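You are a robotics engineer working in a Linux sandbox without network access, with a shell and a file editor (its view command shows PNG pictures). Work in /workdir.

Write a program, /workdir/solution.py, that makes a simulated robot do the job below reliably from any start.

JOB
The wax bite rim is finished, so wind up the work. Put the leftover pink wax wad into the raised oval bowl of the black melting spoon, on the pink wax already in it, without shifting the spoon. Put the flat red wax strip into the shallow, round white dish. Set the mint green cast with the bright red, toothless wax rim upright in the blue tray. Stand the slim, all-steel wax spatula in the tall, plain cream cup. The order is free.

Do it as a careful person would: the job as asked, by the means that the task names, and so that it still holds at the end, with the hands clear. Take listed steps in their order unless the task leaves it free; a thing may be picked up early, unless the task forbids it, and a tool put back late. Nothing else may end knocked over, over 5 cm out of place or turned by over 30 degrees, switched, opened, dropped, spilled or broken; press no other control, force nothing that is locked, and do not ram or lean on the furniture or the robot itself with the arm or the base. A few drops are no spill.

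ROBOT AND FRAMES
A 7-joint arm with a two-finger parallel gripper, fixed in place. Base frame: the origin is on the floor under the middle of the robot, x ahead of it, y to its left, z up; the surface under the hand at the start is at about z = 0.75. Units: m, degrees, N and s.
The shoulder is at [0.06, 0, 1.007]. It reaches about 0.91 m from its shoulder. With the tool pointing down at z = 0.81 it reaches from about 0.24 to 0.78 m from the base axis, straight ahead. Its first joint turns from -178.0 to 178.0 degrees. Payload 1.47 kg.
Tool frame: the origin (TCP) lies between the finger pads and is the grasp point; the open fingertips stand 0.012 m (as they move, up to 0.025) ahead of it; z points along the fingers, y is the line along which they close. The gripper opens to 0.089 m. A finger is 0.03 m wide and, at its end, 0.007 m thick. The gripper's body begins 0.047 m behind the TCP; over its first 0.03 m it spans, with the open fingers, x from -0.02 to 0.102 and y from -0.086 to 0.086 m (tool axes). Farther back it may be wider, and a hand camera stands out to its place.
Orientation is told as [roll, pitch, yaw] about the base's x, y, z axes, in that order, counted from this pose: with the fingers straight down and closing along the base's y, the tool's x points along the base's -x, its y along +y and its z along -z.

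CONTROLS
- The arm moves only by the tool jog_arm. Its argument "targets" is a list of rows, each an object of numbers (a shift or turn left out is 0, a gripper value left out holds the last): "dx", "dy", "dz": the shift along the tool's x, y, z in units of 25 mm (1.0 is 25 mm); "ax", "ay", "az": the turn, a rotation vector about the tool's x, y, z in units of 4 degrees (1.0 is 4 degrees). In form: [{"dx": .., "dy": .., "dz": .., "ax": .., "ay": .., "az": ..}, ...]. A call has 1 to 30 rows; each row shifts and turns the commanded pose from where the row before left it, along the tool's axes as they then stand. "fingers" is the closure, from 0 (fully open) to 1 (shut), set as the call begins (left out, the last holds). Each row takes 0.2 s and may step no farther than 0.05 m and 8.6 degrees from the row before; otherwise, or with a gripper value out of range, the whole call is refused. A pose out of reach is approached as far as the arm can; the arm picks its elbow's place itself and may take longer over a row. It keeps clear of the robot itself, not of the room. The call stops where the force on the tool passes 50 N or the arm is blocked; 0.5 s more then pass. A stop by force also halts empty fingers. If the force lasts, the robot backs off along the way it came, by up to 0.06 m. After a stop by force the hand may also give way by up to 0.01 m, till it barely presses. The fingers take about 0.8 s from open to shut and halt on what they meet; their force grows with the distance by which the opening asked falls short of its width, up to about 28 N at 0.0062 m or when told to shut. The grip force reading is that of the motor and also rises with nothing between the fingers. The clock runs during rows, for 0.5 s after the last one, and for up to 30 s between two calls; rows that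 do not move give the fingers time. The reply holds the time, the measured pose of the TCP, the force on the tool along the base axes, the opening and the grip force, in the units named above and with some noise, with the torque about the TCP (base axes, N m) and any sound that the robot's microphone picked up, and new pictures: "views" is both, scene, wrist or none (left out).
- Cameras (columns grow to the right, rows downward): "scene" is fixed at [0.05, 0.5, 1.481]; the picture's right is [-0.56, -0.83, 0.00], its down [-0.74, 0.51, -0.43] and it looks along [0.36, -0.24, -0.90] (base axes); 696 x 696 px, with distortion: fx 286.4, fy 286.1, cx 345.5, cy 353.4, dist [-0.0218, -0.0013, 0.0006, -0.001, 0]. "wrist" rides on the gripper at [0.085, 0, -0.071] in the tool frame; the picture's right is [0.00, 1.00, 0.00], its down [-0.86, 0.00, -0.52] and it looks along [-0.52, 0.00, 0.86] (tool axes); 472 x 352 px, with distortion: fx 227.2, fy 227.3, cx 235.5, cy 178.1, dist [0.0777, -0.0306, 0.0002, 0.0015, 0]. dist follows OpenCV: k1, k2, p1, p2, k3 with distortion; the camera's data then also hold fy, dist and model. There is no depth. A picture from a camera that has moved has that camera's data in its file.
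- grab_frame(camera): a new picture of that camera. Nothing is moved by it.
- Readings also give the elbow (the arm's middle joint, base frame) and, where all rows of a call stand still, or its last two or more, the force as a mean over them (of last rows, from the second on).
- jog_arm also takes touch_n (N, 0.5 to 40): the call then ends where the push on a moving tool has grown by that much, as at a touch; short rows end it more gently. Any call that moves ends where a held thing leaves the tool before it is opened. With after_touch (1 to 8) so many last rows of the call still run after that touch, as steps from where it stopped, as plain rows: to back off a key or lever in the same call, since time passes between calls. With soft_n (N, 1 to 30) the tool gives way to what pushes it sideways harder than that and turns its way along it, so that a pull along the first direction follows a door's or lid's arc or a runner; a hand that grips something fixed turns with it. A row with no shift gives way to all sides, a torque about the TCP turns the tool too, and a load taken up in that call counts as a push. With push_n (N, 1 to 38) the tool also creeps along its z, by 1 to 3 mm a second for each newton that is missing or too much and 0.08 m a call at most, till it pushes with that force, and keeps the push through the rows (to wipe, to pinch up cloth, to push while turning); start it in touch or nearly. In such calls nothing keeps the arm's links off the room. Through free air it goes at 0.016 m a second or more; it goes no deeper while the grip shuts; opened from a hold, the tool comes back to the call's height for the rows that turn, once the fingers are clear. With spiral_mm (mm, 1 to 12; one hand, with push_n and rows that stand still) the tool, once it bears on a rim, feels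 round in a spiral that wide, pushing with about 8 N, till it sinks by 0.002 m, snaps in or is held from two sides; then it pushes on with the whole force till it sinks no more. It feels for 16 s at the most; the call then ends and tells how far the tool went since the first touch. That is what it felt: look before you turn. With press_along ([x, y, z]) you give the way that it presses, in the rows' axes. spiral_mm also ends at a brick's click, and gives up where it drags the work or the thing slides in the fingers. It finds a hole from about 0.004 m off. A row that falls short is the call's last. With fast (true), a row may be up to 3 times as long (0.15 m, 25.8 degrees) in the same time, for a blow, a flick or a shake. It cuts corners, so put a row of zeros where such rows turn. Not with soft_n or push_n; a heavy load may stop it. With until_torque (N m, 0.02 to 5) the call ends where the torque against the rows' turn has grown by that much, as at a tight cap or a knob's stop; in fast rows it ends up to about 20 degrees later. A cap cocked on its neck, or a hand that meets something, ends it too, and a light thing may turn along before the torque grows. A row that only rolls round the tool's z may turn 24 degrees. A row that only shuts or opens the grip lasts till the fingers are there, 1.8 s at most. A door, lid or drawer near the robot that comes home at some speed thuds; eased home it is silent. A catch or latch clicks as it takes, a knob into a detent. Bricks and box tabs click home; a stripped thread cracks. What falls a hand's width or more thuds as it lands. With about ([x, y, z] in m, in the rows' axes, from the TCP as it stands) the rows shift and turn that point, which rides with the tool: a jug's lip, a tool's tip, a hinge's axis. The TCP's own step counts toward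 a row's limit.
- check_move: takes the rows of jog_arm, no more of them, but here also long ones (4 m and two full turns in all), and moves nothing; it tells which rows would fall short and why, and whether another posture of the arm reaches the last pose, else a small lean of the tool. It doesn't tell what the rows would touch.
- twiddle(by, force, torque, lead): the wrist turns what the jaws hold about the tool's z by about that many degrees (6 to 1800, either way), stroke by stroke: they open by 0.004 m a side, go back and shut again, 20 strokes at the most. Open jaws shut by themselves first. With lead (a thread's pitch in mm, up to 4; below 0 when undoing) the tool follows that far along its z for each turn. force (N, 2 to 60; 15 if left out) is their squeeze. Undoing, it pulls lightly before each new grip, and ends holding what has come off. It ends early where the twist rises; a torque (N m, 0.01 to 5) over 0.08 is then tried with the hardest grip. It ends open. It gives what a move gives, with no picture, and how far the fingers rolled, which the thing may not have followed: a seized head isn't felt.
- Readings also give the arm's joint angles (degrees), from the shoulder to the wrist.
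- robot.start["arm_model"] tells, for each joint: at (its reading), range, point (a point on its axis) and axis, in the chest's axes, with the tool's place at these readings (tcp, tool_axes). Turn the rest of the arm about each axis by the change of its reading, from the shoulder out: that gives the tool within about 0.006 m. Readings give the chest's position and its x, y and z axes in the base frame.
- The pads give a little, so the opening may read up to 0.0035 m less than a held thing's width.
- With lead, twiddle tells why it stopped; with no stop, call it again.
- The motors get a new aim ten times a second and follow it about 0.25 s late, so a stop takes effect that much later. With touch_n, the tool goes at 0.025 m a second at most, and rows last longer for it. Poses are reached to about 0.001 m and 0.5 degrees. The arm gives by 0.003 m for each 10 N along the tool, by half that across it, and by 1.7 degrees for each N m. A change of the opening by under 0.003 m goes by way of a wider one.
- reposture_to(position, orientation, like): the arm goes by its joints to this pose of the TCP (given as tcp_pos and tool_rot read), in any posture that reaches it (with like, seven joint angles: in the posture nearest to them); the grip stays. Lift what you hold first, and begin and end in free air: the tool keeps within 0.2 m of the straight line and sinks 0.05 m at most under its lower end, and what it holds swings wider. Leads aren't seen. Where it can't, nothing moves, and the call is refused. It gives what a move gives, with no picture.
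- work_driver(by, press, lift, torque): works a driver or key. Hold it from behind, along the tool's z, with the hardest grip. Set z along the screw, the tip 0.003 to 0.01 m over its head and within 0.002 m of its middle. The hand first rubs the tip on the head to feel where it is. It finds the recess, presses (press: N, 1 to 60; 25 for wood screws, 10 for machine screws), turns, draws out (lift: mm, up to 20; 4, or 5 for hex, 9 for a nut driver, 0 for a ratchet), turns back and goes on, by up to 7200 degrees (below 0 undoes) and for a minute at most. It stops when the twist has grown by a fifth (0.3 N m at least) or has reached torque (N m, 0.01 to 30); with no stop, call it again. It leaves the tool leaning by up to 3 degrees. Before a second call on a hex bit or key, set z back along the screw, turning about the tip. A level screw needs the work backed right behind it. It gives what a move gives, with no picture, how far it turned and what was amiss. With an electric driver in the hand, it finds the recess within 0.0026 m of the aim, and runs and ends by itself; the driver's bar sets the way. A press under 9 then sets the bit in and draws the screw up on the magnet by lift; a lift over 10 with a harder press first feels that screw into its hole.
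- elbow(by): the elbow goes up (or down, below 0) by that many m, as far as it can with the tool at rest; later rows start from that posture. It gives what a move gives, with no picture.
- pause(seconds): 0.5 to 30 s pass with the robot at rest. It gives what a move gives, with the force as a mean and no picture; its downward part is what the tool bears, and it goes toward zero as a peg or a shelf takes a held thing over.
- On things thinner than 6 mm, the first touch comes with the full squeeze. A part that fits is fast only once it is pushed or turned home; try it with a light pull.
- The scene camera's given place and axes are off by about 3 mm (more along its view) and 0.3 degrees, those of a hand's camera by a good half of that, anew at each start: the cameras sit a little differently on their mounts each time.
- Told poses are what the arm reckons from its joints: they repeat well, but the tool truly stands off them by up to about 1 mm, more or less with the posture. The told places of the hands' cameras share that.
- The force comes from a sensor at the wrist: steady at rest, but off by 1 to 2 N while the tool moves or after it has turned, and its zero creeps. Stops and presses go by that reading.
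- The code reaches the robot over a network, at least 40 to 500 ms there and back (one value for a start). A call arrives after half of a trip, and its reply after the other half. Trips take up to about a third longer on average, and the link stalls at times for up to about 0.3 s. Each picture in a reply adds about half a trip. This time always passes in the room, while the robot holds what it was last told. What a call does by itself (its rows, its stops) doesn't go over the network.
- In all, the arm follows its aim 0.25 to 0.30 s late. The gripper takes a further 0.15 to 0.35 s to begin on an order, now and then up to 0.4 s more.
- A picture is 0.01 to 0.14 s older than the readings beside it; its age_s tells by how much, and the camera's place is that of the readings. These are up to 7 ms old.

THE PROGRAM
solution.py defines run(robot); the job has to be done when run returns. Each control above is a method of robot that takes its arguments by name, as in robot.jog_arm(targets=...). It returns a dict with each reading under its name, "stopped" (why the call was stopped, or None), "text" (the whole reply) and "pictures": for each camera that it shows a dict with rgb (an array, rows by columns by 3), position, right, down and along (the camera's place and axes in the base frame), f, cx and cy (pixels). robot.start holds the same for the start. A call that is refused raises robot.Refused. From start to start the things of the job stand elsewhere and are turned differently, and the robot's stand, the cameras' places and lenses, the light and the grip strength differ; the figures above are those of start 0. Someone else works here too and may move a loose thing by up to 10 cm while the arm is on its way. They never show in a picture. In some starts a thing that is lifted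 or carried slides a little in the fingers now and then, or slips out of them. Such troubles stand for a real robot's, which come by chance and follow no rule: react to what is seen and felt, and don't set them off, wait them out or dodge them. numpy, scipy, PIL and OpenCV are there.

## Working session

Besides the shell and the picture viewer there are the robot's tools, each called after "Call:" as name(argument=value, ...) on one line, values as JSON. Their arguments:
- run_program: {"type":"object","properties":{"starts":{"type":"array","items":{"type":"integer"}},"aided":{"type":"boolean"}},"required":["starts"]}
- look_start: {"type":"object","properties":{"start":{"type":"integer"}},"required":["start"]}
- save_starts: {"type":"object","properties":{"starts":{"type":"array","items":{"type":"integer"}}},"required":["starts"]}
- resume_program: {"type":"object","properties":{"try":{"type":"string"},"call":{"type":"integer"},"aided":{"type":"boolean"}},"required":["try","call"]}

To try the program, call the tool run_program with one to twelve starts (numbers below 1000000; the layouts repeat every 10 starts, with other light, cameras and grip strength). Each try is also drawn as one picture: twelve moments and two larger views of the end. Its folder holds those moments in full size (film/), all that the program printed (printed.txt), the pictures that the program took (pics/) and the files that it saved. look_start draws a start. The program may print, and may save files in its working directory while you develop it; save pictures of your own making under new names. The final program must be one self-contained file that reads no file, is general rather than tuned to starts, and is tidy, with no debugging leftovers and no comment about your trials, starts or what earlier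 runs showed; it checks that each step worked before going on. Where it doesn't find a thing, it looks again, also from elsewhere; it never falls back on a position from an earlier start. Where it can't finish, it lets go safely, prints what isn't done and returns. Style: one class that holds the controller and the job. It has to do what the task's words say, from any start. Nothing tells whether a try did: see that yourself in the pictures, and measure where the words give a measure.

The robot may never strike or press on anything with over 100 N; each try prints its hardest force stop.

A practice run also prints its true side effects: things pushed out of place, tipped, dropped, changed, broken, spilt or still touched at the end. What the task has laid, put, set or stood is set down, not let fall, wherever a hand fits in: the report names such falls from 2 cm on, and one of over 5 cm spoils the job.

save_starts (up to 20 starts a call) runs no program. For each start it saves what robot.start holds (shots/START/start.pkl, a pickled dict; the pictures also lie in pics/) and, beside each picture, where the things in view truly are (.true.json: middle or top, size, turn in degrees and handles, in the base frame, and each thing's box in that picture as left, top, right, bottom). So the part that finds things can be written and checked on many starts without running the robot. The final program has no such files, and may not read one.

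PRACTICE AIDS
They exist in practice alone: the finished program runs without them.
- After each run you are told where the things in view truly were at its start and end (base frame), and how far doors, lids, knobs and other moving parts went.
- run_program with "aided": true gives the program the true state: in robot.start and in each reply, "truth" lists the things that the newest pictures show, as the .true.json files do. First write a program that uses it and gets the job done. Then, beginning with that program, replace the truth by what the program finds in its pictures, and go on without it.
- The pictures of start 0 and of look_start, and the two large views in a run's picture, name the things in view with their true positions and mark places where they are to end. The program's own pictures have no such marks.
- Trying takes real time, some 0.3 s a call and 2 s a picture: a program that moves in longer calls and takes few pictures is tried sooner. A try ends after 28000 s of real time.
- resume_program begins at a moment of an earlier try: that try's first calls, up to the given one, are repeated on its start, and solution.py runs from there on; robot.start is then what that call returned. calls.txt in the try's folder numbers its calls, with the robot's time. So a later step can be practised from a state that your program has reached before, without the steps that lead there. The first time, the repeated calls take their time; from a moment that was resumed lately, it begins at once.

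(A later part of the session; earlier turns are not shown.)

```bash
cd /workdir/dev; cat p5_job.py
```

```text
    # ------------------------------------------------------------------ looking

    def overlook(self, stations):
        """Views from high over the bench, one for each (azimuth, radius)."""
        views = []
        for station in stations:
            self.travel(self.lookout(*station))
            views.append(self.snap())
        return self.balance("wrist", views)

    def survey(self):
        """Finds the desk and the things of the job. Returns whether the desk was found."""
        if self.sight("desk", self.balance("scene", [self.snap("scene")]), LIKELY):
            places = [self.on_desk(right, -0.06) for right in np.linspace(0.24, -0.48, 5)]
            views = self.overlook([(self.azimuth(p), min(self.apart(p, self.shoulder), 0.55)) for p in places])
            if not self.sight("desk", views):
                del self.spots["desk"]
        if "desk" not in self.spots:
            ahead = self.azimuth(np.array(self.robot.start["tcp_pos"]))
            views = self.overlook([(ahead + turn, 0.45) for turn in range(-60, 61, 24)])
            if not self.sight("desk", views):
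                return False
        for name in THINGS:
            self.sight(name, views, LIKELY if name in LOADS else FOUND)
        for name in THINGS:
            if name not in self.spots:
                self.locate(name)
        self.calibrate()
        return True

    def calibrate(self):
        """Learns how the hand camera sits on its mount, from how things seem to shift as it turns about."""
        views, rotations, shifts = [], [], []
        for spin in (-90, 90):
            views.append(self.look(self.on_desk(0.0, -0.06), 0.3, spin))
            rotations.append(self.pose[1])
        for name in self.spots.keys() - {"desk"}:
            (score, spot), (other_score, other) = (self.fit(name, [view], self.spots[name]) for view in views)
            if min(score, other_score) > SURE and self.apart(spot, other) < 0.015:
                shifts.append((spot - other)[:2])
        if shifts and rotations[0][:, 1] @ rotations[1][:, 1] < 0:
            self.mount_error = np.linalg.pinv((rotations[1] - rotations[0])[:2]) @ np.median(shifts, axis=0)

    def look(self, target, distance, spin=0, slant=(0, 0, 0)):
        """A view down on a point. Things plainly seen in it are noted if they are near or have moved."""
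        if not self.load:
            self.right_posture()
        self.travel(self.viewpoint(target, distance, spin, slant))
        view = self.snap()
        for name in THINGS:
            if name in self.spots and name != self.load and name not in self.released:
                score, spot = self.search(name, [view])
                if score > SURE and (self.apart(spot, target) < 0.15 or self.apart(spot, self.spots[name]) > 0.012):
                    self.spots[name] = spot
        return view

    def look_at(self, name, distance, spin=0, slant=(0, 0, 0)):
        height = GOALS[name]["rim"] if name in GOALS else 0.0
        return self.look(self.point(self.spots[name], height), distance, spin, slant)

    def confirm(self, name):
        """Looks from one open side after another, till a view shows the thing where it was seen last."""
        slants, looks = [(9, 90), (9, 270), *product([35], (90, 270, 0, 180, 45, 225, 135, 315))], 0
        for angle, side in 2 * slants:
            last = self.spots[name]
            slant = angle * self.unit(last[2] + side)
            eye = self.point(last) - 0.25 * self.attitude(0, slant)[:, 2]
            if self.sight_room(name, eye, last + np.outer((-0.02, 0, 0.02), self.unit(last[2]))).min() < 0:
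                continue
            view = self.look_at(name, 0.25, slant=slant)
            if self.sight(name, [view]) and self.apart(last, self.spots[name]) < 0.012:
                return True
            looks += 1
            if looks == 6:
                break
        return False

    def locate(self, name):
        """Finds a thing from close by: where it was, or else all over the bench."""
        if name in self.spots and self.confirm(name):
            return True
        self.spots.pop(name, None)
        rights, leads = np.linspace(0.2, -0.55, 5), []
        for right, back in [*product(rights, [0.07]), *product(rights[::-1], [-0.17])]:
            leads.append(self.search(name, [self.look(self.on_desk(right, back), 0.3)]))
            if leads[-1][0] > SURE:
                break
        for score, spot in sorted(leads, key=lambda lead: -lead[0])[:3]:
            if score > LIKELY:
                self.spots[name] = spot
                if self.confirm(name):
                    return True
        self.spots.pop(name, None)
        return False

    def still_there(self, name):
        """Whether a thing that the hand has come close to is at its spot, as far as can be seen."""
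        spot = self.spots[name]
        if name == "cup":
            # The fingers hide the cup from the hand camera, and the arm may hide it from the other.
            score, seen = self.search(name, [self.snap("scene")])
            return score < FOUND or self.apart(seen, spot) < 0.025
        view = self.snap()
        eye = self.eye(view)
        too_flat = eye[2] - TABLE < 0.55 * self.apart(eye, spot)
        if too_flat or self.sight_room(name, eye, spot)[0] < HIDDEN:
            return True
        score, seen = self.fit(name, [view], spot, share=0.2)
        least, spec = (FAINT, LOADS[name]) if name in LOADS else (LIKELY, GOALS[name])
        return score > least and self.apart(seen, spot) < 0.006 + 0.15 * spec["size"][0]

    def has_tumbled(self):
        """Looks at the fallen cast from four sides. Notes how it lies; returns whether it is off its base."""
        self.shift(UP * 0.05)
        outward = self.azimuth(self.spots["cast"])
        score, centre, axes = self.cast_pose([self.look_at("cast", 0.25, spin, -35 * self.unit(outward + spin))
                                              for spin in (-135, -45, 45, 135)])
        if score > FOUND:
            self.spots["cast"] = np.append(centre[:2], self.heading(axes[:, 0]))
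        self.tumbled = (centre, axes) if score > FOUND and axes[2, 2] < np.cos(np.radians(20)) else None
        return bool(self.tumbled)

    def wad_edge(self):
        """How far along the fingers the held wad's far edge stands, by the last picture."""
        view, (position, rotation) = self.make_view("wrist"), self.pose
        depths = np.arange(0.05, 0.0, -0.0005)
        marks = np.array([[(0.02, y, z) for y in np.linspace(-0.006, 0.006, 5)] for z in depths])
        wax = self.ramp(self.wax(self.sample(view, position + marks @ rotation.T)), 0.1, 0.25)
        return 0.0005 * np.maximum.accumulate(wax).mean(1).sum()

    def shows_placed(self, name, view):
        if name == "wad":
            return self.bowl_is_heaped(view)
        if name == "spatula":
            return self.cup_is_used(view)
        if name == "cast" and self.tumbled:
            return False
        return self.sight(name, [view]) and self.lies_in(name, LOADS[name]["goal"])

    def check(self, name):
        """Looks straight down into a thing's goal. Notes and returns whether the thing is in it."""
        goal = LOADS[name]["goal"]
        self.placed.discard(name)
        for spin in (self.spin_now(), 0, -90):
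            last = self.spots[goal]
            view = self.look_at(goal, 0.24, spin)
            over_goal = self.sight(goal, [view]) and self.apart(last, self.spots[goal]) < 0.02
            if over_goal and self.shows_placed(name, view):
                self.placed.add(name)
                return True
        return False

    # ------------------------------------------------------------------ handling

    def holding(self):
        """Whether the fingers have halted at about the width that was to be grasped."""
        return abs(self.gap - self.grasp.width) < 0.002 + 0.2 * self.grasp.width

    def reach_round(self, name):
        """Lowers the open fingers round a thing. Returns whether they got there."""
        pose = self.grasp.pose
        if not self.slide((pose[0] - 0.008 * pose[1][:, 2], pose[1]), 0.1, touch_n=4):
            return False
        if LOADS[name]["tips"]:
            self.slide(pose)
        else:
            # A thin thing is pinched at the very surface; the fingertips advance as they shut.
            self.feel(pose[0] + 0.007 * pose[1][:, 2] - self.pose[0], 2)
            self.shift((self.tip(self.gap) - self.tip(self.grasp.width)) * pose[1][:, 2])
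        return self.miss(pose) < 0.006

    def pick(self, name, grasp, by_touch=False):
        """Shuts the fingers on a thing. Returns whether they hold it; if not, they have backed off."""
        self.grasp = grasp
        self.set_gap(grasp.gap)
        arrived = self.travel(grasp.over, grasp.gap) and self.slide(grasp.over)
        if not (arrived and (by_touch or self.still_there(name))):
            return False
        if self.reach_round(name) and (by_touch or self.still_there(name)):
            # Fingers that shut in one go may climb over a thin thing.
            self.set_gap(grasp.width - 0.001)
            self.set_gap(0)
            if self.holding():
                self.load = name
                if name == "wad":
                    self.snap()
                    grasp.edge = self.wad_edge()
                return bool(self.load)
        self.back_off()
        return False

    def back_off(self):
        """Opens the fingers and takes them away as they came."""
        self.set_gap(self.grasp.gap)
        self.slide(self.grasp.over, 0.3)

    def touch_down(self, last, slack):
        """Lowers the load till it bears. Returns whether that was within the slack over its last pose."""
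        if not self.slide(self.raised(last, 0.008), 0.1, touch_n=2.5) and self.load:
            self.shift(UP * 0.003)
        touched = self.load and self.feel(last[0] - self.pose[0] - UP * 0.02, 2)
        return touched and self.shift(UP * 0.001) and self.pose[0][2] - last[0][2] < slack

    def force_at(self, pose):
        """The upward force on the tool at rest at a pose."""
        self.slide(pose, 0.1)
        self.jog([{}] * 3)
        return self.state["mean force"][2]

    def ease_down(self, last):
        """Lowers the load in small steps, and ends at the least push, which the spoon would give way to."""
        before = self.force_at(self.raised(last, 0.008))
        for height in (0.006, 0.004, 0.002, 0.0):
            push = self.force_at(self.raised(last, height))
            if push > before + 0.5 and push > self.force_at(self.raised(last, height + 0.002)) + 0.5:
                break
            before = push
        return self.miss(last) < 0.01

    def put(self):
        """Takes the load to its goal and lets go of it there. Returns whether it got that far."""
        name = self.load
        goal, drop = LOADS[name]["goal"], 0.004
        if not self.shift(UP * 0.02):
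            return False
        for attempt in range(3):
            way = self.first_in_reach(self.set_downs())
            if way and (attempt or name == "wad"):
                view = self.look_at(goal, 0.16 + 0.05 * attempt, self.spin(way.pose))
                if not self.holding():
                    return False
                if name == "wad":
                    drop = 0.004 + np.clip(self.wad_edge() - self.grasp.edge - 0.001, 0, 0.012)
                if not self.sight(goal, [view]):
                    continue
                way = self.first_in_reach(self.set_downs())
            if not (way and self.travel(way.over) and self.slide(way.over) and self.holding()):
                return False
            if not self.still_there(goal) and attempt < 2:
                down = False
            elif name == "wad":
                down = self.ease_down(self.raised(way.pose, drop))
            else:
                down = self.touch_down(way.pose, min(0.7 * (GOALS[goal]["rim"] - GOALS[goal]["floor"]), 0.03))
                down = down and (goal != "cup" or self.still_there(goal) or attempt == 2)
            if not self.holding():
                return False
            if down:
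                self.fallen.discard(name)
                self.release()
                return True
            if not self.slide(way.over, 0.2):
                return False
        return False

    def release(self):
        """Opens the fingers a little and draws them away from the load."""
        self.lose_load()
        self.set_gap(self.gap + RELEASE)
        axis = self.pose[1][:, 2]
        if self.pose[0][2] > TABLE + GOALS["cup"]["rim"] and axis[2] > -0.8:
            self.shift(-0.06 * axis, 0.3)
        self.shift(UP * 0.05, 0.3)

    def can_carry(self):
        """Whether the load is held firmly and nothing hangs over it."""
        poses = [self.raised(self.pose, rise) for rise in (0.04, 0.05, 0.06, 0.07)]
        return self.grasp.firm and self.clearance(poses, self.all_balls(), self.obstacles()) > LEAST_ROOM

    def draw_out(self):
        """Lays the load down nearby, with room for a proper grasp. Returns whether it got there."""
        start, way = self.pose, min(self.ways_out(), key=lambda option: option.cost, default=None)
        if way and self.slide(way.lifted, 0.2):
            if self.slide(way.over, 0.1, touch_n=4) and self.touch_down(way.pose, 0.01) and self.load:
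                self.release()
                return True
            self.slide(way.lifted, 0.1)
        if self.load:
            self.slide(start, 0.1, touch_n=3)
        if self.load:
            self.lose_load()
        self.back_off()
        return False

    def lay_back(self):
        """After a step that went wrong: lays the load back, or straight down if it is barely held."""
        if self.load:
            self.set_gap(0)
        if self.load and self.miss(self.grasp.pose) > 0.006:
            if self.holding() and self.travel(self.raised(self.grasp.pose, 0.03)):
                self.touch_down(self.grasp.pose, 0.03)
            elif self.load:
                self.fallen.add(self.load)
                self.feel(UP * (TABLE - self.pose[0][2]), 3, 0.004)
        if self.load:
            self.release()

    def push(self, options):
        """Makes the best of these strokes with shut fingers. Returns whether there was one to make."""
        way = self.first_in_reach(options)
        if not (way and self.travel(way.over, 0)):
            return False
        self.set_gap(0)
        self.feel(way.pose[0] - self.pose[0], 2.5)
        lowered = self.miss(way.pose) < 0.02
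        if lowered:
            self.feel(way.stroke, 12, 0.003)
        self.shift(UP * 0.04, 0.2)
        return lowered

    def turn_cast(self, tried):
        """Takes up the tumbled cast and sets it down nearer to upright. Returns whether there was a grasp."""
        grasp = self.first_in_reach(self.grasps("cast", tried))
        if not grasp:
            return False
        tried.append(grasp)
        if self.pick("cast", grasp, by_touch=True):
            way = self.shift(UP * 0.02) and self.first_in_reach(self.ways_upright())
            if way and self.travel(way.over) and self.touch_down(way.pose, 0.05) and self.load:
                self.release()
            self.lay_back()
        return True

    def right_cast(self):
        """Gets the cast back on its base after a fall. Returns whether it stands on it."""
        tried = []
        for _ in range(ATTEMPTS):
            if not self.has_tumbled():
                return True
            if not (self.push(self.nudges()) or self.turn_cast(tried)):
                break
        return False

    # ------------------------------------------------------------------ the job

    def move(self, name):
        """Brings one thing to its place, and begins again if it is moved away or slips."""
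        goal, failed = LOADS[name]["goal"], []
        for _ in range(ATTEMPTS):
            if name == "cast" and name in self.fallen and name in self.spots and not self.right_cast():
                return
            if not self.locate(goal) or name in self.fallen & OFF_BENCH and self.check(name):
                return
            found = self.locate(name)
            astray = found and not self.lies_in(name, goal)
            grasp = (astray or found and name in self.fallen) and self.first_in_reach(self.grasps(name, failed))
            if not grasp:
                if not (astray and self.push(self.drags(name))):
                    self.check(name)
                    return
            elif not self.pick(name, grasp, by_touch=len(failed) >= 2):
                failed.append(grasp)
            elif self.can_carry():
                if self.put() and self.check(name):
                    return
            elif not self.draw_out():
                failed.append(grasp)
            if self.load:
                failed.append(grasp)
                self.lay_back()

    def work(self):
        for _ in range(ROUNDS):
            for name in LOADS:
                if name not in self.placed:
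                    self.move(name)
            if all([name in self.placed and self.check(name) for name in reversed(LOADS)]):
                return

    def run(self):
        try:
            if self.survey():
                self.work()
        except self.robot.Refused as refusal:
            print("A call was refused:", refusal)
            self.lay_back()
        self.travel(self.lookout(self.azimuth(self.pose[0]), 0.45))
        for name, spec in LOADS.items():
            if name not in self.placed:
                print(f"Not done: the {name} was not seen in the {spec['goal']}.")


def run(robot):
    WaxBench(robot).run()
```

```bash
cd /workdir/dev; cat p3_vision.py
```

```text
    # ------------------------------------------------------------------ pictures

    def make_view(self, camera, blind_parts=()):
        """(projection matrix, image) of the last picture, with lens and tint corrected and parts blanked out.

        The image's channels are logarithms, so that shadows and exposure hardly matter:
        of the brightness, of red over green and of blue over green.
        """
        picture = self.state["pictures"][camera]
        lens = np.array([[picture["f"], 0, picture["cx"]],
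                         [0, picture.get("fy", picture["f"]), picture["cy"]], [0, 0, 1]])
        axes = np.array([picture["right"], picture["down"], picture["along"]])
        eye = picture["position"] + self.pose[1] @ self.mount_error * (camera == "wrist")
        matrix = lens @ np.column_stack([axes, -axes @ eye])
        rgb = cv2.GaussianBlur(np.asarray(picture["rgb"], np.float32), (0, 0), 0.5)
        red, green, blue = np.moveaxis(np.log(rgb + 8), 2, 0)
        maps = cv2.initUndistortRectifyMap(lens, np.asarray(picture.get("dist", [0.0] * 5), float),
                                           None, lens, red.shape[::-1], cv2.CV_32FC1)
        image = cv2.remap(np.dstack([(red + green + blue) / 3, red - green, blue - green]),
                          *maps, cv2.INTER_LINEAR, borderValue=[np.nan] * 3)
        image[..., 1:] -= self.tints[camera]
        for part in blind_parts:
            pixels = self.project(matrix, self.pose[0] + part @ self.pose[1].T)
            cv2.fillConvexPoly(image, cv2.convexHull(pixels.astype(np.int32)), [np.nan] * 3)
        return matrix, image

    def balance(self, camera, views):
        """Learns a camera's tint from wide views, and returns them with it taken out."""
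        tint = np.nanmedian([image[..., 1:] for _, image in views], axis=(0, 1, 2)) - ROOM_COLOUR
        self.tints[camera] += tint
        for _, image in views:
            image[..., 1:] -= tint
        return views

    def blind_parts(self):
        """Corners, in the tool frame, of what blocks the hand camera's sight."""
        pad, tip = self.gap / 2, self.tip(self.gap)
        knuckle = [(pad - 0.002, tip - 0.048), (pad + 0.026, tip - 0.048)]
        outlines = (knuckle + [(pad - 0.002, tip + 0.002), (pad + 0.01, tip + 0.002)],
                    knuckle + [(0.003, -0.05), (0.06 + 0.55 * pad, -0.05)])
        parts = [np.array([(x, side * y, z) for x in (-0.018, 0.018) for y, z in outline])
                 for outline in outlines for side in (-1, 1)]
        if self.load:
            centre, axes = self.grasp.load_pose
            corners = np.array(list(product((-0.5, 0.5), repeat=3))) * np.add(LOADS[self.load]["size"], 0.006)
            parts.append(centre + corners @ axes.T)
        return parts

    def snap(self, camera="wrist"):
        """A new view, taken once the arm has come to rest."""
        self.jog([{}], views=camera)
        return self.make_view(camera, self.blind_parts() if camera == "wrist" else ())

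    @staticmethod
    def project(matrix, points):
        scaled = points @ matrix[:, :3].T + matrix[:, 3]
        return np.clip(scaled[..., :2] / np.maximum(scaled[..., 2:], 1e-6), -5000, 5000)

    @staticmethod
    def eye(view):
        return -np.linalg.solve(view[0][:, :3], view[0][:, 3])

    def cast_rays(self, view, pixels, height):
        """Where the rays through these pixels meet the level at a height over the bench."""
        rays = np.column_stack([pixels, np.ones(len(pixels))]) @ np.linalg.inv(view[0][:, :3]).T
        eye = self.eye(view)
        return (eye + rays * (TABLE + height - eye[2]) / np.minimum(rays[:, 2:], -1e-6))[:, :2]

    def sample(self, view, points):
        """The three channels at an array of rows of points; NaN where they aren't in sight."""
        pixels = self.project(view[0], points).astype(np.float32)
        values = cv2.remap(view[1], pixels, None, cv2.INTER_LINEAR, borderValue=[np.nan] * 3)
        return np.moveaxis(values, 2, 0)

    def probe(self, view, spots, marks):
        """The three channels at a thing's marks (in its own frame), for each spot that it may have."""
        x, y, z = np.reshape(marks, (-1, 3)).T
        cos, sin = np.cos(np.radians(spots[:, 2:])), np.sin(np.radians(spots[:, 2:]))
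        points = np.stack([spots[:, :1] + x * cos - y * sin, spots[:, 1:2] + x * sin + y * cos,
                           TABLE + z + 0 * cos], axis=-1)
        return self.sample(view, points).reshape(3, len(spots), *np.shape(marks)[:-1])

    @staticmethod
    def rings(size, squareness, offsets, height, count=20):
        """Marks round an oval (squareness 2) or a box, by offset from its edge and by direction."""
        angles = (np.arange(count) + 0.5) * 2 * np.pi / count
        rays = np.column_stack([np.cos(angles), np.sin(angles)])
        edge = rays / np.linalg.norm(rays, squareness, axis=1, keepdims=True)
        normals = np.sign(edge) * abs(edge) ** (squareness - 1) / size[:2]
        normals /= np.linalg.norm(normals, axis=1, keepdims=True)
        marks = edge * size[:2] / 2 + np.multiply.outer(offsets, normals)
        return np.dstack([marks, np.full(marks.shape[:2], height)])

    @staticmethod
    def ramp(value, zero, one):
        return np.clip((value - zero) / (one - zero), 0, 1)

    @staticmethod
    def seen_mean(values, axis, unseen=np.nan):
        count = np.isfinite(values).sum(axis, keepdims=True)
        return np.where(count, np.nansum(values, axis, keepdims=True) / np.maximum(count, 1), unseen)

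    @staticmethod
    def wax(colour):
        """High for red and salmon; nil for grey, for the orange wood and for the lilac mat."""
        return np.maximum(colour[1] - np.maximum(1.6 * colour[2], -1.2 * colour[2] - 0.02), 0)

    def mint(self, colour):
        return self.ramp(-colour[1] - 2 * np.maximum(colour[2], 0), 0.11, 0.2)

    def blue(self, colour):
        return self.ramp(np.minimum(colour[2], -colour[1]), 0.05, 0.14)

    def grey(self, colour):
        return self.ramp(np.hypot(colour[1], colour[2]), 0.25, 0.13)

    # ------------------------------------------------------------------ what things look like
    # Each method rates, for each spot, a row of marks: 1 if as expected, NaN if out of sight.

    def rate_wax(self, view, spots, marks):
        colour = self.probe(view, spots, marks)
        wax, lighter = self.wax(colour), colour[0] - self.seen_mean(colour[0, :, -1:], 2)
        level = self.seen_mean(wax[:, 0], 1)
        glare = self.ramp(lighter, 0.2, 0.45) * self.ramp(self.seen_mean(wax[:, 1:3], (1, 2)), 0.03, 0.08)
        filled = np.maximum(self.ramp(wax / np.maximum(level, 0.16)[:, None], 0.2, 0.8),
                            glare * self.ramp(level, 0.3, 0.2)[:, None])
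        return filled[:, :3].mean(1) - filled[:, 3:].mean(1), level

    def rate_wad(self, view, spots):
        marks = self.rings((0.040, 0.027), 2.7, (-0.008, -0.004, -0.002, 0.002, 0.0045, 0.008), 0.011)
        edge, level = self.rate_wax(view, spots, marks)
        return edge * self.ramp(level, 0.8, 0.62) * self.ramp(level, 0.12, 0.24)

    def rate_strip(self, view, spots):
        marks = self.rings(LOADS["strip"]["size"], 12, (-0.004, -0.003, -0.0015, 0.0015, 0.003, 0.006), 0.004)
        return self.rate_wax(view, spots, marks)[0]

    def rate_cast(self, view, spots):
        spread = np.array([(0, 0, 0), (3, 0, 0), (-3, 0, 0), (0, 3, 0), (0, -3, 0)])[:, None]
        rim, mint, palate = (self.probe(view, spots, (spread + marks) / 1000)
                             for marks in (CAST_RIM, CAST_MINT, CAST_PALATE))
        parts = [self.ramp(self.wax(rim), 0.15, 0.5).mean(1), self.mint(mint).mean(1),
                 self.ramp(np.minimum(palate[1], palate[2]), 0.1, 0.22).mean(1)]
        weakest = np.min([self.seen_mean(part, 1, 1.0) for part in parts], axis=0)
        return np.hstack(parts) * self.ramp(weakest, -0.3, 0.4)

    def lined(self, colour):
        """How far the edges run lengthwise, for each second cross-section of a band of marks."""
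        slopes = np.diff(colour)
        slopes[1] *= 2
        a = slopes[:, :, 2::2]
        alike = [(2 * a * b).sum((0, 3)) / ((a * a + b * b).sum((0, 3)) + 0.008)
                 for b in (slopes[:, :, 1::2], slopes[:, :, :-1:2])]
        return self.ramp(np.minimum(*alike), 0.1, 0.8)

    def rate_standing(self, view, spots):
        """The spatula as it leans out of the cup: a thin line unlike both its flanks."""
        marks = [[(0.36 * z, y, z) for y in np.linspace(-0.0056, 0.0056, 9)] for z in np.linspace(0, 0.114, 46)]
        colour = self.probe(view, spots, marks).reshape(3, len(spots), -1, 2, 9).mean(3)
        left, right = (colour[:, :, 1::2, 3:6] - colour[:, :, 1::2, flank, None] for flank in (0, -1))
        unlike = self.ramp((left * right).sum(0).max(-1), 0.004, 0.04)
        return unlike * (0.3 + 0.7 * self.lined(colour)) * self.grey(colour)[:, 1::2, 4]

    def rate_spatula(self, view, spots):
        """Long parallel edges that end where they should, along a grey shaft with a gleam on top."""
        marks = [[(x, y, 0.0035) for y in np.linspace(-0.0056, 0.0056, 9)] for x in np.linspace(-0.1, 0.1, 101)]
        colour = self.probe(view, spots, marks)
        lined = self.lined(colour)
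        beyond = self.seen_mean(lined[:, :5], 1, 0.4) + self.seen_mean(lined[:, -5:], 1, 0.4)
        light, red, blue = colour[:, :, 24:76].reshape(3, len(spots), 4, 13, 9).mean(3)
        shine = light - red
        gleam = shine[..., 3:6].max(-1) - np.maximum(shine[..., :4].min(-1), shine[..., 5:].min(-1))
        tint = np.hypot(red, blue)[..., 3:6].mean(-1)
        border = np.hypot(red[..., 0] - red[..., -1], blue[..., 0] - blue[..., -1])
        steel = self.ramp(gleam, 0.0, 0.06) * self.ramp(tint, 0.24, 0.14) * self.ramp(border, 0.3, 0.15)
        polish = self.seen_mean(0.3 * np.minimum(gleam, 0.3) - 0.5 * tint, 1)
        return (lined[:, 6:44] - 0.25 * beyond + polish) * self.ramp(self.seen_mean(steel, 1), 0.1, 0.9)

    def rate_tray(self, view, spots):
        rim, size = GOALS["tray"]["rim"], np.array(GOALS["tray"]["size"])
        offsets = -0.012, -0.005, -0.002, 0.002, 0.005, 0.012
        blue = np.minimum(self.blue(self.probe(view, spots, self.rings(size, 14, offsets, rim, 32))),
                          self.blue(self.probe(view, spots, self.rings(size - 0.008, 14, offsets, 0.004, 32))))
        return blue[:, :3].mean(1) - blue[:, 3:].mean(1)

    def rate_dish(self, view, spots):
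        spec = GOALS["dish"]
        marks = self.rings(spec["size"], 2, (-0.018, -0.01, -0.0015, 0.002, 0.005), spec["rim"], 24)
        colour = self.probe(view, spots, marks)
        white = colour[0] - 1.5 * np.hypot(colour[1], colour[2])
        step = white[:, 2:3] - white[:, 3:]
        edge = 0.75 * self.ramp(step, 0, 0.15).mean(1) + 0.25 * self.ramp(step[:, 0], 0, 0.8)
        brighter = self.seen_mean(white[:, :2].mean(1) - white[:, 4], 1)
        return edge * self.grey(colour)[:, :2].mean(1) * self.ramp(brighter, -0.05, 0.1)

    def rate_cup(self, view, spots):
        """A thin pale ring round a shaded hollow."""
        spec = GOALS["cup"]
        marks = self.rings(spec["size"], 2, (-0.02, -0.007, -0.002, 0.003), spec["rim"], 24)
        colour = self.probe(view, spots, marks)
        deep, wall, rim, outside = np.moveaxis(colour[0], 1, 0)
        ring = (0.35 * self.ramp(rim - wall, -0.03, 0.1) + 0.45 * self.ramp(rim - outside, -0.03, 0.12)
                + 0.2 * self.ramp(2 * rim - wall - outside, 0, 1.2))
        hollow = self.ramp(self.seen_mean(rim - deep, 1), 0.0, 0.25)
        return ring * self.grey(colour)[:, :3].min(1) * hollow

    def rate_bowl(self, view, spots):
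        """Pink wax in a black oval, with the pale tin that bears the spoon behind it."""
        wax = self.probe(view, spots, self.rings((0.053, 0.032), 2, (-0.008, -0.003, -0.0015), 0.068))
        rim = self.probe(view, spots, self.rings((0.053, 0.032), 2, (0.0015, 0.003), 0.07))
        pink = self.ramp(wax[1, :, :2], 0.03, 0.12) * self.ramp(wax[2, :, :2], -0.2, -0.08)
        framed = self.ramp(wax[0, :, 1:].mean(1) - rim[0].mean(1), 0.0, 0.8)
        tin = self.probe(view, spots, self.rings([2 * TIN_RADIUS] * 2, 2, (-0.016, -0.003, 0.005), TIN_HEIGHT, 12)
                         - (TIN_OFFSET, 0, 0))
        pale = self.ramp(tin[0, :, :2] - tin[0, :, 2:], 0.0, 0.4).mean(1) * self.grey(tin)[:, 0]
        return pink.mean(1) * (0.2 + 0.8 * framed) * (0.5 + 0.55 * self.seen_mean(pale, 1, 0.5))

    def rate_desk(self, view, spots):
        """A light, warm top against the dull bench and floor: wood at both ends, a mat between."""
        end, insets = DESK_LENGTH / 2, np.array([0.003, 0.012, 0.03])
        edge = [[(a, inset, 0) for a in np.linspace(-0.37, 0.37, 20)]
                + [(side * (end - inset), b, 0) for side in (-1, 1) for b in np.linspace(0.02, 0.16, 7)]
                for inset in (*insets, *-insets)]
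        light, red, _ = self.probe(view, spots, edge)
        warm = red + 0.25 * light
        wood, mat = (self.probe(view, spots, list(product(rights, (0.025, 0.08, 0.14), [0])))
                     for rights in ((-0.36, -0.25, 0.27, 0.36), (-0.17, -0.05, 0.1, 0.2)))
        (right, _), (back, _), _, radius = DESK_FITTINGS["lamp"]
        lamp = self.probe(view, spots, self.rings([2 * radius] * 2, 2, (-0.003, -0.007, 0.002, 0.007), 0.012)
                          + (right, back, 0))[0]
        return np.hstack([self.ramp(warm[:, :3] - warm[:, 3:], 0.05, 0.25).mean(1),
                          self.ramp(lamp[:, 2:] - lamp[:, :2], 0.1, 0.5).mean(1),
                          self.ramp(np.minimum(wood[1] + 0.05, -wood[2]), 0.08, 0.2),
                          self.ramp(np.minimum(mat[1], mat[2] + 0.03), -0.03, 0.04)])

    # ------------------------------------------------------------------ finding things

    def score(self, name, views, spots, share=0.7):
        """How well each spot fits the views; it counts less if under this share of marks is in sight."""
        scores = []
        for chunk in np.array_split(spots, len(spots) // 2000 + 1):
            rates = np.array([getattr(self, "rate_" + name)(view, chunk) for view in views])
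            in_sight = np.isfinite(rates).any(0).mean(1)
            scores.append(self.seen_mean(rates, (0, 2), 0.0).ravel() * np.minimum(in_sight / share, 1))
        return np.concatenate(scores)

    def fit(self, name, views, spot, share=0.7):
        """Climbs from a spot to the best one near it: (score, spot)."""
        step, turn = {"desk": (0.01, 2), "tray": (0.006, 6), "spatula": (0.002, 1.5),
                      "dish": (0.002, 0), "cup": (0.002, 0)}.get(name, (0.002, 6))
        moves = np.array(list(product((0, -1, 1), repeat=3))) * (step, step, turn)
        if name == "spatula":
            moves = np.vstack([moves, np.outer(np.arange(-12, 13, 3), (step, 0, 0))])
        for scale in (1, 0.5, 0.25):
            for _ in range(8):
                trials = spot + scale * moves @ self.turn(UP * spot[2]).T
                scores = self.score(name, views, trials, share)
                spot = trials[scores.argmax()]
                if scores.argmax() == 0:
                    break
        return scores.max(), spot

    def guesses(self, name, view):
        """Spots worth rating, by what the view shows at them."""
        colour = np.moveaxis(view[1], 2, 0)
        if name == "spatula":
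            return self.line_guesses(view)
        # Each: the pixels that may be its middle, their height, the grid's pitch and the headings.
        likely, height, pitch, headings = {
            "wad": (self.wax(colour) > 0.2, 0.011, 0.004, range(0, 180, 30)),
            "strip": (self.wax(colour) > 0.1, 0.004, 0.004, range(0, 180, 15)),
            "cast": (np.minimum(colour[1], colour[2]) > 0.2, 0.019, 0.005, range(0, 360, 20)),
            "bowl": (self.wax(colour) > 0.15, 0.068, 0.004, range(0, 360, 20)),
            "tray": (self.blue(colour) > 0.5, 0.03, 0.012, range(0, 180, 15)),
            "dish": (self.grey(colour) > 0.5, 0.016, 0.004, [0]),
            "cup": (self.grey(colour) > 0.5, 0.095, 0.003, [0]),
            "desk": (np.isfinite(colour[0]), 0.0, 0.035, range(0, 360, 10))}[name]
        if name in ("tray", "dish"):
            likely |= colour[1] > 0.2
        places = self.cast_rays(view, np.argwhere(likely)[:, ::-1], height)
        places = places[np.linalg.norm(places - self.shoulder[:2], axis=1) < 0.95]
        cells = np.unique(np.round(places / pitch) @ (1, 1j)) * pitch
        return np.column_stack([np.repeat(cells.real, len(headings)), np.repeat(cells.imag, len(headings)),
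                                np.tile(headings, len(cells))])

    def line_guesses(self, view):
        """Spots along the straight edges in a view."""
        light = np.nan_to_num((view[1][..., 0] - 3.2) * 105).clip(0, 255).astype(np.uint8)
        lines = cv2.createLineSegmentDetector(scale=1.0).detect(light)[0]
        spots = []
        if lines is not None:
            for a, b in self.cast_rays(view, lines.reshape(-1, 2), 0.0035).reshape(-1, 2, 2):
                if 0.02 < np.linalg.norm(b - a) < 0.18:
                    heading = self.heading(b - a)
                    spots += [np.append((a + b) / 2, heading) + x * self.unit(heading) + y * self.unit(heading + 90)
                              for x in np.linspace(-0.06, 0.06, 9) for y in (-0.002, 0, 0.002)]
        return np.reshape(spots, (-1, 3))

    def sight_room(self, name, eye, spots):
        """By how much the line of sight to a thing clears the other things, for each spot."""
        height = GOALS[name]["rim"] if name in GOALS else LOADS[name]["size"][2]
        tops = np.reshape(spots, (-1, 3)) * (1, 1, 0) + UP * (TABLE + height)
        rays = eye - tops
        lines = tops + np.minimum(np.arange(0, 0.1, 0.008)[:, None, None] / rays[:, 2:], 1) * rays
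        boxes = self.obstacles(without=[name, "tray", "dish", *(LOADS if name in GOALS else ())])
        boxes = boxes[boxes[:, 2] < TABLE + GOALS["cup"]["rim"]]
        return self.outside(*self.distances(lines, boxes)).min((0, 2), initial=1)

    def plausible(self, name, view, spots):
        """Which spots lie on the open bench, and neither in nor behind another thing."""
        if name == "desk":
            return abs(self.wrap(spots[:, 2] + 90 - self.heading((spots - self.shoulder).T))) < 65
        return (self.sight_room(name, self.eye(view), spots) > -0.002) & self.on_bench(spots)

    def search(self, name, views):
        """The best fit of a thing, near its last spot if it has one: (score, spot)."""
        last = self.spots.get(name)
        best = (0.0, None) if last is None else self.fit(name, views, last)
        if best[0] and not any(self.plausible(name, view, best[1][None]) for view in views):
            best = 0.0, None
        lead = 0.15 * (best[0] > FOUND)
        for view in views:
            spots = self.guesses(name, view)
            if last is not None:
                spots = spots[np.linalg.norm((spots - last)[:, :2], axis=1) < 0.16]
            elif name != "desk":
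                spots = spots[self.on_bench(spots)]
            if not len(spots):
                continue
            scores = self.score(name, [view], spots)
            leading = np.argsort(-scores)[:400]
            spots, scores = spots[leading], scores[leading] * self.plausible(name, view, spots[leading])
            for _ in range(4):
                if scores.max() < 0.25:
                    break
                guess = spots[scores.argmax()]
                scores[np.linalg.norm((spots - guess)[:, :2], axis=1) < 0.02] = 0
                score, spot = self.fit(name, views, guess)
                if score > best[0] + lead and self.plausible(name, view, spot[None])[0]:
                    best, lead = (score, spot), 0
        return best

    def sight(self, name, views, least=FOUND):
        """Notes a thing's spot if the views show it well enough, and returns whether they do."""
        score, spot = self.search(name, views)
        if score > least:
            self.spots[name] = spot
        return score > least

    @staticmethod
    def cast_marks():
        """Marks all over the cast as rows of: place (3) from its middle, outward direction (3), 1 for wax."""
        base = np.array([(x, side * y, 0) for x, y in CAST_HALF_BASE for side in (-1, 1)])
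        wall, outward = np.multiply(CAST_RIM, (1.2, 1.2, 1)), np.array([1, 1, 0]) / 30
        parts = [(base + UP, base * outward, 0), (base + 12 * UP, base * outward, 0), (0.8 * base, -UP, 0),
                 (CAST_MINT, UP, 0), (CAST_RIM + CAST_PALATE, UP, 1), (wall, wall * outward, 1)]
        middle = UP * LOADS["cast"]["size"][2] / 2
        return np.array([(*(place / 1000 - middle), *normal, waxen) for places, normals, waxen in parts
                         for place, normal in zip(*np.broadcast_arrays(places, normals))])

    def score_tumbled(self, view, centres, rotations):
        """How well the cast fits at each pose, by its colours and by their absence round its outline."""
        marks, sight = self.cast_marks(), self.eye(view) - centres.mean(0)
        points = centres[:, None] + marks[:, :3] @ rotations.swapaxes(1, 2)
        spokes = self.rings((2, 2), 2, [0], 0)[0, :, :2] @ np.linalg.svd([sight])[2][1:]
        outline = np.take_along_axis(points, (points @ spokes.T).argmax(1)[..., None], 1)
        colour = self.sample(view, np.hstack([points, outline + 0.004 * spokes]))
        red = self.ramp(np.maximum(self.wax(colour), np.minimum(colour[1], colour[2])), 0.15, 0.3)
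        bleached = self.ramp(colour[0], 5.2, 5.4) * self.ramp(-colour[1] - np.maximum(colour[2], 0), 0.015, 0.05)
        masks = [red, np.maximum(self.mint(colour), bleached), self.ramp(colour[0], 4.1, 3.7)]
        (red, mint, dark), beyond = np.split(np.nan_to_num(masks, nan=0.2), [len(marks)], axis=2)
        facing = self.ramp(sight / np.linalg.norm(sight) @ rotations @ marks[:, 3:6].T, 0.0, 0.5)
        matched = facing * np.where(marks[:, 6], red, mint) + (1 - facing) * (red + mint)
        return np.maximum(matched, 0.4 * dark).mean(1) * (1 - 0.8 * beyond[:2].sum(0).mean(1))

    def cast_pose(self, views):
        """The best fit of the cast near its last spot, however it lies: (score, centre, axes)."""
        random = np.random.default_rng(0)

        def best_near(fit, spread, twist, count):
            noise = random.uniform(-1, 1, (2, count, 3)) * (np.arange(count) > 0)[:, None]
            centres, rotations = fit[1] + spread * noise[0], self.turn(twist * noise[1]) @ fit[2]
            scores = np.mean([self.score_tumbled(view, centres, rotations) for view in views], axis=0)
            return scores.max(), centres[scores.argmax()], rotations[scores.argmax()]

        rough = best_near((0, self.point(self.spots["cast"], 0.025), np.eye(3)), (0.16, 0.16, 0), 180, 4000)
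        fits = [best_near(rough, 0.012, 180, 300) for _ in range(24)]
        for stage, twist in enumerate(np.geomspace(35, 3, 22)):
            fits = sorted(fits, key=lambda fit: -fit[0])[:24 - stage]
            fits = [best_near(fit, twist / 4000, twist, 100) for fit in fits]
        return max(fits, key=lambda fit: fit[0])

    def bowl_is_heaped(self, view):
        """Whether the salmon wad covers the bluer pink of the wax in the bowl."""
        marks = self.rings((0.053, 0.032), 2, (-0.009, -0.006, 0.012, 0.02), 0.07)
        colour = self.probe(view, self.spots["bowl"][None], marks).reshape(3, 2, -1)
        _, red, blue = np.subtract(*np.nanmedian(colour, axis=2).T)
        return blue < 0.13 * red

    def cup_is_used(self, view):
        """Whether the spatula is seen leaning out of the cup, to whichever side."""
        spots = [(*(self.spots["cup"] + aside * self.unit(heading + 90))[:2], heading)
                 for heading in range(0, 360, 4) for aside in np.linspace(-0.012, 0.012, 9)]
        return self.score("standing", [view], np.array(spots), 1.0).max() > LIKELY
```

```bash
cd /workdir/dev; cat tail.py; cat lq.sh; cat ed.py; ls ../runs | tail -12; head -c 5000 ../runs/023_start72/log.txt
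```

```text
import pickle, builtins, time as _time, traceback
SHOTS, ME, WAS, DEPTH, STACK = [], [], {}, [0], []
LOG = open('log.txt', 'w')
def log(*a): builtins.print('  ' * len(STACK), *a, file=LOG, flush=True)
NAMES = {'pink wax wad': ('wad', 90), 'red wax strip': ('strip', 0), 'melting spoon bowl': ('bowl', 0), 'instrument cup': ('cup', 0),
         'steel wax spatula': ('spatula', 0), 'mint cast with wax rim': ('cast', -90), 'white plastic dish': ('dish', 0), 'finished tray': ('tray', 0)}
class Spy:
    def __init__(s, r): s.r = r
    def __getattr__(s, k): return getattr(s.r, k)
    def jog_arm(s, **k):
        o = s.r.jog_arm(**k)
        if o['stopped'] and 'as much as was asked' not in o['stopped']: log('!!', o['time'], o['stopped'][:70], o['tcp_pos'], o['finger_gap'])
        if 'short' in o['text']: log('!! short', o['time'], [l for l in o['text'].split('\n') if 'short' in l], o['joint angles'])
        if k.get('views'): SHOTS.append(('/'.join(STACK), o, dict(ME[0].spots), ME[0].load, ME[0].grasp and ME[0].grasp.load_pose, set(ME[0].placed)))
        for t in o.get('truth', []):
            if t['name'] in NAMES:
                c = np.array(t.get('centre', t.get('top')))
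                if t['name'] in WAS and np.linalg.norm(c - WAS[t['name']]) > 0.003 and NAMES[t['name']][0] != ME[0].load:
                    log('>> moved', o['time'], t['name'], WAS[t['name']], c, 'tcp', o['tcp_pos'])
                WAS[t['name']] = c
        return o
def _fmt(x):
    if isinstance(x, (tuple, list)): return '(' + ' '.join(_fmt(y) for y in x[:2]) + ')'
    if isinstance(x, np.ndarray): return str(np.round(x, 4).tolist()) if x.size <= 3 else '.'
    return '%.3f' % x if isinstance(x, (float, np.floating)) else str(x)
def _wrap(name, enter=False):
    f = getattr(WaxBench, name)
    def g(self, *a, **k):
        tag = name + ' ' + ' '.join(x for x in a if isinstance(x, str))
        if enter: log(tag, '... t', self.state['time'])
        STACK.append(tag.strip())
        try: r = f(self, *a, **k)
        finally: STACK.pop()
        if name in ('search', 'fit'):
            if STACK and STACK[-1].split()[0] in ('sight', 'still_there'): log(tag, _fmt(r), '#%d' % (len(SHOTS) - 1))
        elif name == 'sight': pass
        elif name == 'first_in_reach':
            if r is None: log('!! NO WAY', len(a[0]))
            else:
                log('way', sum(o.cost < r.cost for o in a[0]), 'of', len(a[0]), 'cost %.1f spin %.0f lean %.0f' % (r.cost, self.spin(r.pose), np.linalg.norm(self.facing_and_lean(r.pose[1])[1])),
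                    *(('gap %.3f w %.3f' % (r.gap, r.width), 'firm' if r.firm else 'PINCH', 'x %.3f' % r.load_pose[0][0]) if hasattr(r, 'gap') else (_fmt(r.pose[0]),)))
        elif name in ('touch_down', 'ease_down'): log(tag, r, np.round(1000 * (self.pose[0] - a[0][0]), 1), self.gap)
        elif name == 'travel':
            if not r: log('!! travel failed', self.miss(a[0]), self.state['joint angles'])
        else: log(tag, '->', _fmt(r), 'z', self.state['tcp_pos'][2], 'gap', self.gap)
        return r
    setattr(WaxBench, name, g)
for _n in 'search fit sight first_in_reach touch_down ease_down travel still_there wad_edge feel reach_round can_carry bowl_is_heaped cup_is_used'.split(): _wrap(_n)
for _n in 'survey locate pick put lay_back draw_out check has_tumbled push turn_cast'.split(): _wrap(_n, True)
_cp = WaxBench.cast_pose
def _cast_pose(w, views):
    r = _cp(w, views)
    log('!! cast_pose %.2f' % r[0], np.round(r[1], 3), 'tilt %.0f' % np.degrees(np.arccos(r[2][2, 2])), 'truth', [(t['centre'], t['tilt']) for t in w.state.get('truth', []) if NAMES.get(t['name'], [0])[0] == 'cast'], '#%d' % (len(SHOTS) - 1))
    return r
WaxBench.cast_pose = _cast_pose
def run(robot):
    try:
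        ME.append(WaxBench(Spy(robot))); ME[0].run()
        log('END', np.round(1000 * ME[0].mount_error, 1), sorted(ME[0].placed), ME[0].state['time'], 'cpu', _time.process_time())
    finally:
        pickle.dump(SHOTS, open('shots.pkl', 'wb'))
#!/bin/bash
# only what is unusual
for d in /workdir/runs/$1*; do echo "== $(basename $d) $(cat $d/printed.txt | head -c 300)"; python - $d/log.txt <<'P'
import sys,re,numpy as np
for l in open(sys.argv[1]):
    l=l.strip()
    if l.startswith('>>'):
        v=[np.array(x.replace(',',' ').split(),float) for x in re.findall(r'\[([^\]]*)\]',l)]
        if ('wax' in l) and np.linalg.norm(v[0]-v[1])<0.009: continue
        print(l[:l.index('tcp')])
    elif re.search(r'!!|False|END|PINCH|draw_out  ->|push  ->|lay_back',l) and not l.startswith(('search','!! travel failed 0.0x')): print(l[:120].replace('the commanded pose is',''))
P
done
def rep(f,*pairs):
    s=open(f).read()
    for a,b in zip(pairs[::2],pairs[1::2]):
        assert s.count(a)==1,(f,s.count(a),a)
        s=s.replace(a,b)
    open(f,'w').write(s)
def cut(f,a,b,new):
    s=open(f).read(); i=s.index(a); j=s.index(b,i) if b else len(s)
    open(f,'w').write(s[:i]+new+s[j:])
021_start66
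021_start68
022_start71
022_start72
022_start73
022_start74
022_start77
022_start79
023_start71
023_start72
023_start73
023_start77
 survey  ... t 0.0
     search desk (0.709 [0.3923, 0.4559, 315.0]) #0
     search desk (0.775 [0.3905, 0.4541, 315.0]) #5
     search cast (0.946 [0.3983, 0.6015, 270.0]) #5
     search tray (0.753 [0.1156, 0.4807, 84.0]) #5
     search bowl (1.004 [0.3855, 0.3535, 318.5]) #5
     search cup (0.990 [0.425, 0.2155, 0.0]) #5
     search dish (0.906 [0.1435, 0.7615, 0.0]) #5
     search wad (0.913 [0.326, 0.184, 3.0]) #5
     search strip (0.789 [0.2264, 0.3003, 139.5]) #5
     search spatula (0.742 [0.4547, 0.456, -48.046]) #5
 survey  -> True z 0.9546 gap 0.0888
 locate tray ... t 41.2
     search tray (0.863 [0.117, 0.4791, 84.0]) #8
 locate tray -> True z 0.934 gap 0.0888
 locate cast ... t 45.7
     search cast (0.999 [0.3978, 0.5995, 270.0]) #9
 locate cast -> True z 0.8966 gap 0.0888
 way 0 of 219 cost 1.5 spin 119 lean 5 gap 0.086 w 0.060 firm x -0.000
 pick cast ... t 49.5
     fit cast (1.000 [0.3993, 0.6, 270.0]) #10
   still_there cast -> True z 0.8321 gap 0.0861
   reach_round cast -> True z 0.7778 gap 0.0861
     fit cast (0.936 [0.4038, 0.6015, 268.5]) #11
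   still_there cast -> True z 0.7778 gap 0.0861
 pick cast -> True z 0.778 gap 0.06
 can_carry  -> True z 0.778 gap 0.06
 put  ... t 70.8
   way 0 of 118 cost 0.8 spin 91 lean 5 [0.1155, 0.4792, 0.7809]
     >> moved 75.8 finished tray [0.117 0.479 0.754] [0.038 0.465 0.754] tcp [0.1164, 0.4785, 0.8224]
 put  -> False z 0.8229 gap 0.0211
 lay_back  ... t 77.0
   feel  -> True z 0.7991 gap 0.0211
 lay_back  -> None z 0.8492 gap 0.0344
 has_tumbled  ... t 86.0
   !! cast_pose 0.80 [0.119 0.496 0.768] tilt 6 truth [([0.119, 0.497, 0.765], 0)] #15
 has_tumbled  -> False z 0.9035 gap 0.0888
 locate tray ... t 118.0
     search tray (0.867 [0.0368, 0.4651, 106.5]) #16
 locate tray -> True z 0.934 gap 0.0888
 locate cast ... t 125.9
     search cast (0.984 [0.1181, 0.4966, -85.27]) #17
 locate cast -> True z 0.9004 gap 0.0888
 way 0 of 189 cost 2.2 spin -78 lean 5 gap 0.086 w 0.060 firm x -0.000
 pick cast ... t 129.0
     fit cast (0.999 [0.1162, 0.4959, -85.27]) #18
   still_there cast -> True z 0.8309 gap 0.0861
   reach_round cast -> True z 0.7777 gap 0.0861
     fit cast (0.971 [0.1125, 0.4954, -85.27]) #19
   still_there cast -> True z 0.7778 gap 0.0861
 pick cast -> True z 0.778 gap 0.06
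 can_carry  -> True z 0.778 gap 0.06
 put  ... t 149.7
   way 0 of 119 cost 0.6 spin -76 lean 5 [0.0381, 0.4655, 0.7809]
     fit tray (0.952 [0.0401, 0.4645, 106.5]) #20
   still_there tray -> True z 0.8223 gap 0.06
     feel  -> True z 0.782 gap 0.06
   touch_down  True [ 0.6 -0.7  1.9] 0.06
 put  -> True z 0.833 gap 0.0736
 check cast ... t 166.1
     search tray (0.911 [0.0372, 0.4637, 106.5]) #21
     search cast (0.975 [0.0398, 0.4631, -75.2167]) #21
 check cast -> True z 0.9245 gap 0.0883
 locate dish ... t 168.9
     search dish (0.942 [0.145, 0.7605, 0.0]) #22
 locate dish -> True z 0.9115 gap 0.0883
 locate strip ... t 173.8
     search strip (0.798 [0.2278, 0.3005, 141.0]) #23
 locate strip -> True z 0.9099 gap 0.0883
 way 0 of 604 cost 0.2 spin 80 lean 0 gap 0.038 w 0.012 firm x 0.000
 pick strip ... t 178.2
     fit strip (0.923 [0.2263, 0.3017, 141.0]) #24
   still_there strip -> True z 0.8299 gap 0.0371
     feel  -> True z 0.7746 gap 0.0371
   reach_round strip -> True z 0.7746 gap 0.0371
     fit strip (0.894 [0.2263, 0.3017, 141.0]) #25
   still_there strip -> True z 0.7746 gap 0.0371
 pick strip -> True z 0.7753 gap 0.0125
 can_carry  -> True z 0.7753 gap 0.0125
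 put  ... t 203.0
   way 0 of 130 cost 4.1 spin 0 lean 10 [0.1437, 0.7487, 0.7811]
   !! DROP strip 0.010 [0.148 0.73  0.788]
   !! LIES [([0.151, 0.735, 0.764], 18)] #27
 put  -> False z 0.8108 gap 0.0
 locate dish ... t 215.9
     search dish (0.846 [0.145, 0.7605, 0.0]) #27
 locate dish -> True z 0.9102 gap 0.0888
 locate strip ... t 219.3
     search strip (0.925 [0.1502, 0.7344, 79.6]) #28
 locate strip -> True z 0.9017 gap 0.0888
 !! NO WAY 0
 push  ... t 231.3
   !! NO WAY 0
 push  -> False z 0.9017 gap 0.0888
 check strip ... t 231.3
     search dish (0.861 [0.145, 0.7605, 0.0]) #29
     search strip (0.885 [0.1519, 0.7331, 84.1]) #29
     search dish (0.846 [0.1445, 0.7605, 0.0]) #30
     search strip (0.886 [0.1519, 0.7331, 82.6]) #30
     search dish (0.861 [0.145, 0.76, 0.0]) #31
     search strip (0.970 [0.1524, 0.7335, 85.6]) #31
 check strip -> False z 0.8998 gap 0.0888
 locate bowl ... t 241.8
     search bowl (1.010 [0.3852, 0.3525, 318.5]) #32
 locate bowl -> True z 0.9683 gap 0.0888
 locate wad ... t 246.5
     search wad (0.995 [0.326, 0.184, 0.0]) #33
 locate wad -> True z 0.9061 gap 0.0888
 way 0 of 98 cost 1.0 spin 145 lean 0 gap 0.052 w 0.026 firm x 0.000
 pick wad ... t 249.7
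     fit wad (0.951 [0.3275, 0.1855, 0.0]) #34
   still_there wad -> True z 0.835 gap 0.0515
   reach_round wad -> True z 0.7799 gap 0.0515
     fit wad (0.822 [0.3265, 0.1845, -1.5]) #35
   still_there wad -> True z 0.7801 gap 0.0515
   wad_edge  -> 0.021 z 0.7801 gap 0.0253
 pick wad 
```

```bash
cd /workdir; ls runs/023_start72 runs/023_start72/film; sed -n 30,50p runs/023_start72/calls.txt | cut -c1-250; grep -l "put  -> False" runs/0{0,1}*/log.txt | wc -l; for f in runs/0*/log.txt; do grep -B3 "put  -> False" $f | grep -q DROP || grep -H "put  -> False" $f; done | cut -c1-120 | head -40
```

```text
runs/023_start72:
calls.txt
film
film.png
log.txt
pics
printed.txt
shots.pkl
solution.py

runs/023_start72/film:
00_0s.png
01_40s.png
02_76s.png
03_132s.png
04_188s.png
05_267s.png
06_380s.png
07_531s.png
08_691s.png
09_858s.png
10_1004s.png
11_1155s.png
30 68.1 s jog_arm
31 69.8 s jog_arm
32 70.8 s jog_arm
33 71.9 s jog_arm
34 72.2 s check_move
35 75.8 s jog_arm
36 77.0 s jog_arm
37 78.3 s jog_arm
38 79.2 s jog_arm
39 81.6 s jog_arm
40 83.4 s jog_arm
41 84.3 s jog_arm
42 86.0 s jog_arm
43 87.6 s jog_arm
44 92.0 s jog_arm
45 96.1 s reposture_to
46 101.3 s jog_arm
47 102.2 s jog_arm
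48 106.5 s jog_arm
49 107.4 s jog_arm
50 111.7 s jog_arm
22
runs/009_start26/log.txt: put  -> False z 0.8107 gap 0.0125
runs/009_start26/log.txt: put  -> False z 0.811 gap 0.0125
runs/009_start26/log.txt: put  -> False z 0.9445 gap 0.0065
runs/009_start29/log.txt: put  -> False z 0.811 gap 0.0
runs/009_start29/log.txt: put  -> False z 0.7955 gap 0.0
runs/011_start30/log.txt: put  -> False z 0.8739 gap 0.0
runs/011_start30/log.txt: put  -> False z 0.8426 gap 0.0
runs/011_start32/log.txt: put  -> False z 0.8251 gap 0.0
runs/013_start30/log.txt: put  -> False z 0.8235 gap 0.0045
runs/013_start32/log.txt: put  -> False z 0.8017 gap 0.0
runs/013_start34/log.txt: put  -> False z 0.7953 gap 0.0124
runs/016_start41/log.txt: put  -> False z 0.8121 gap 0.0
runs/016_start42/log.txt: put  -> False z 0.8318 gap 0.0
runs/016_start48/log.txt: put  -> False z 0.8177 gap 0.0
```

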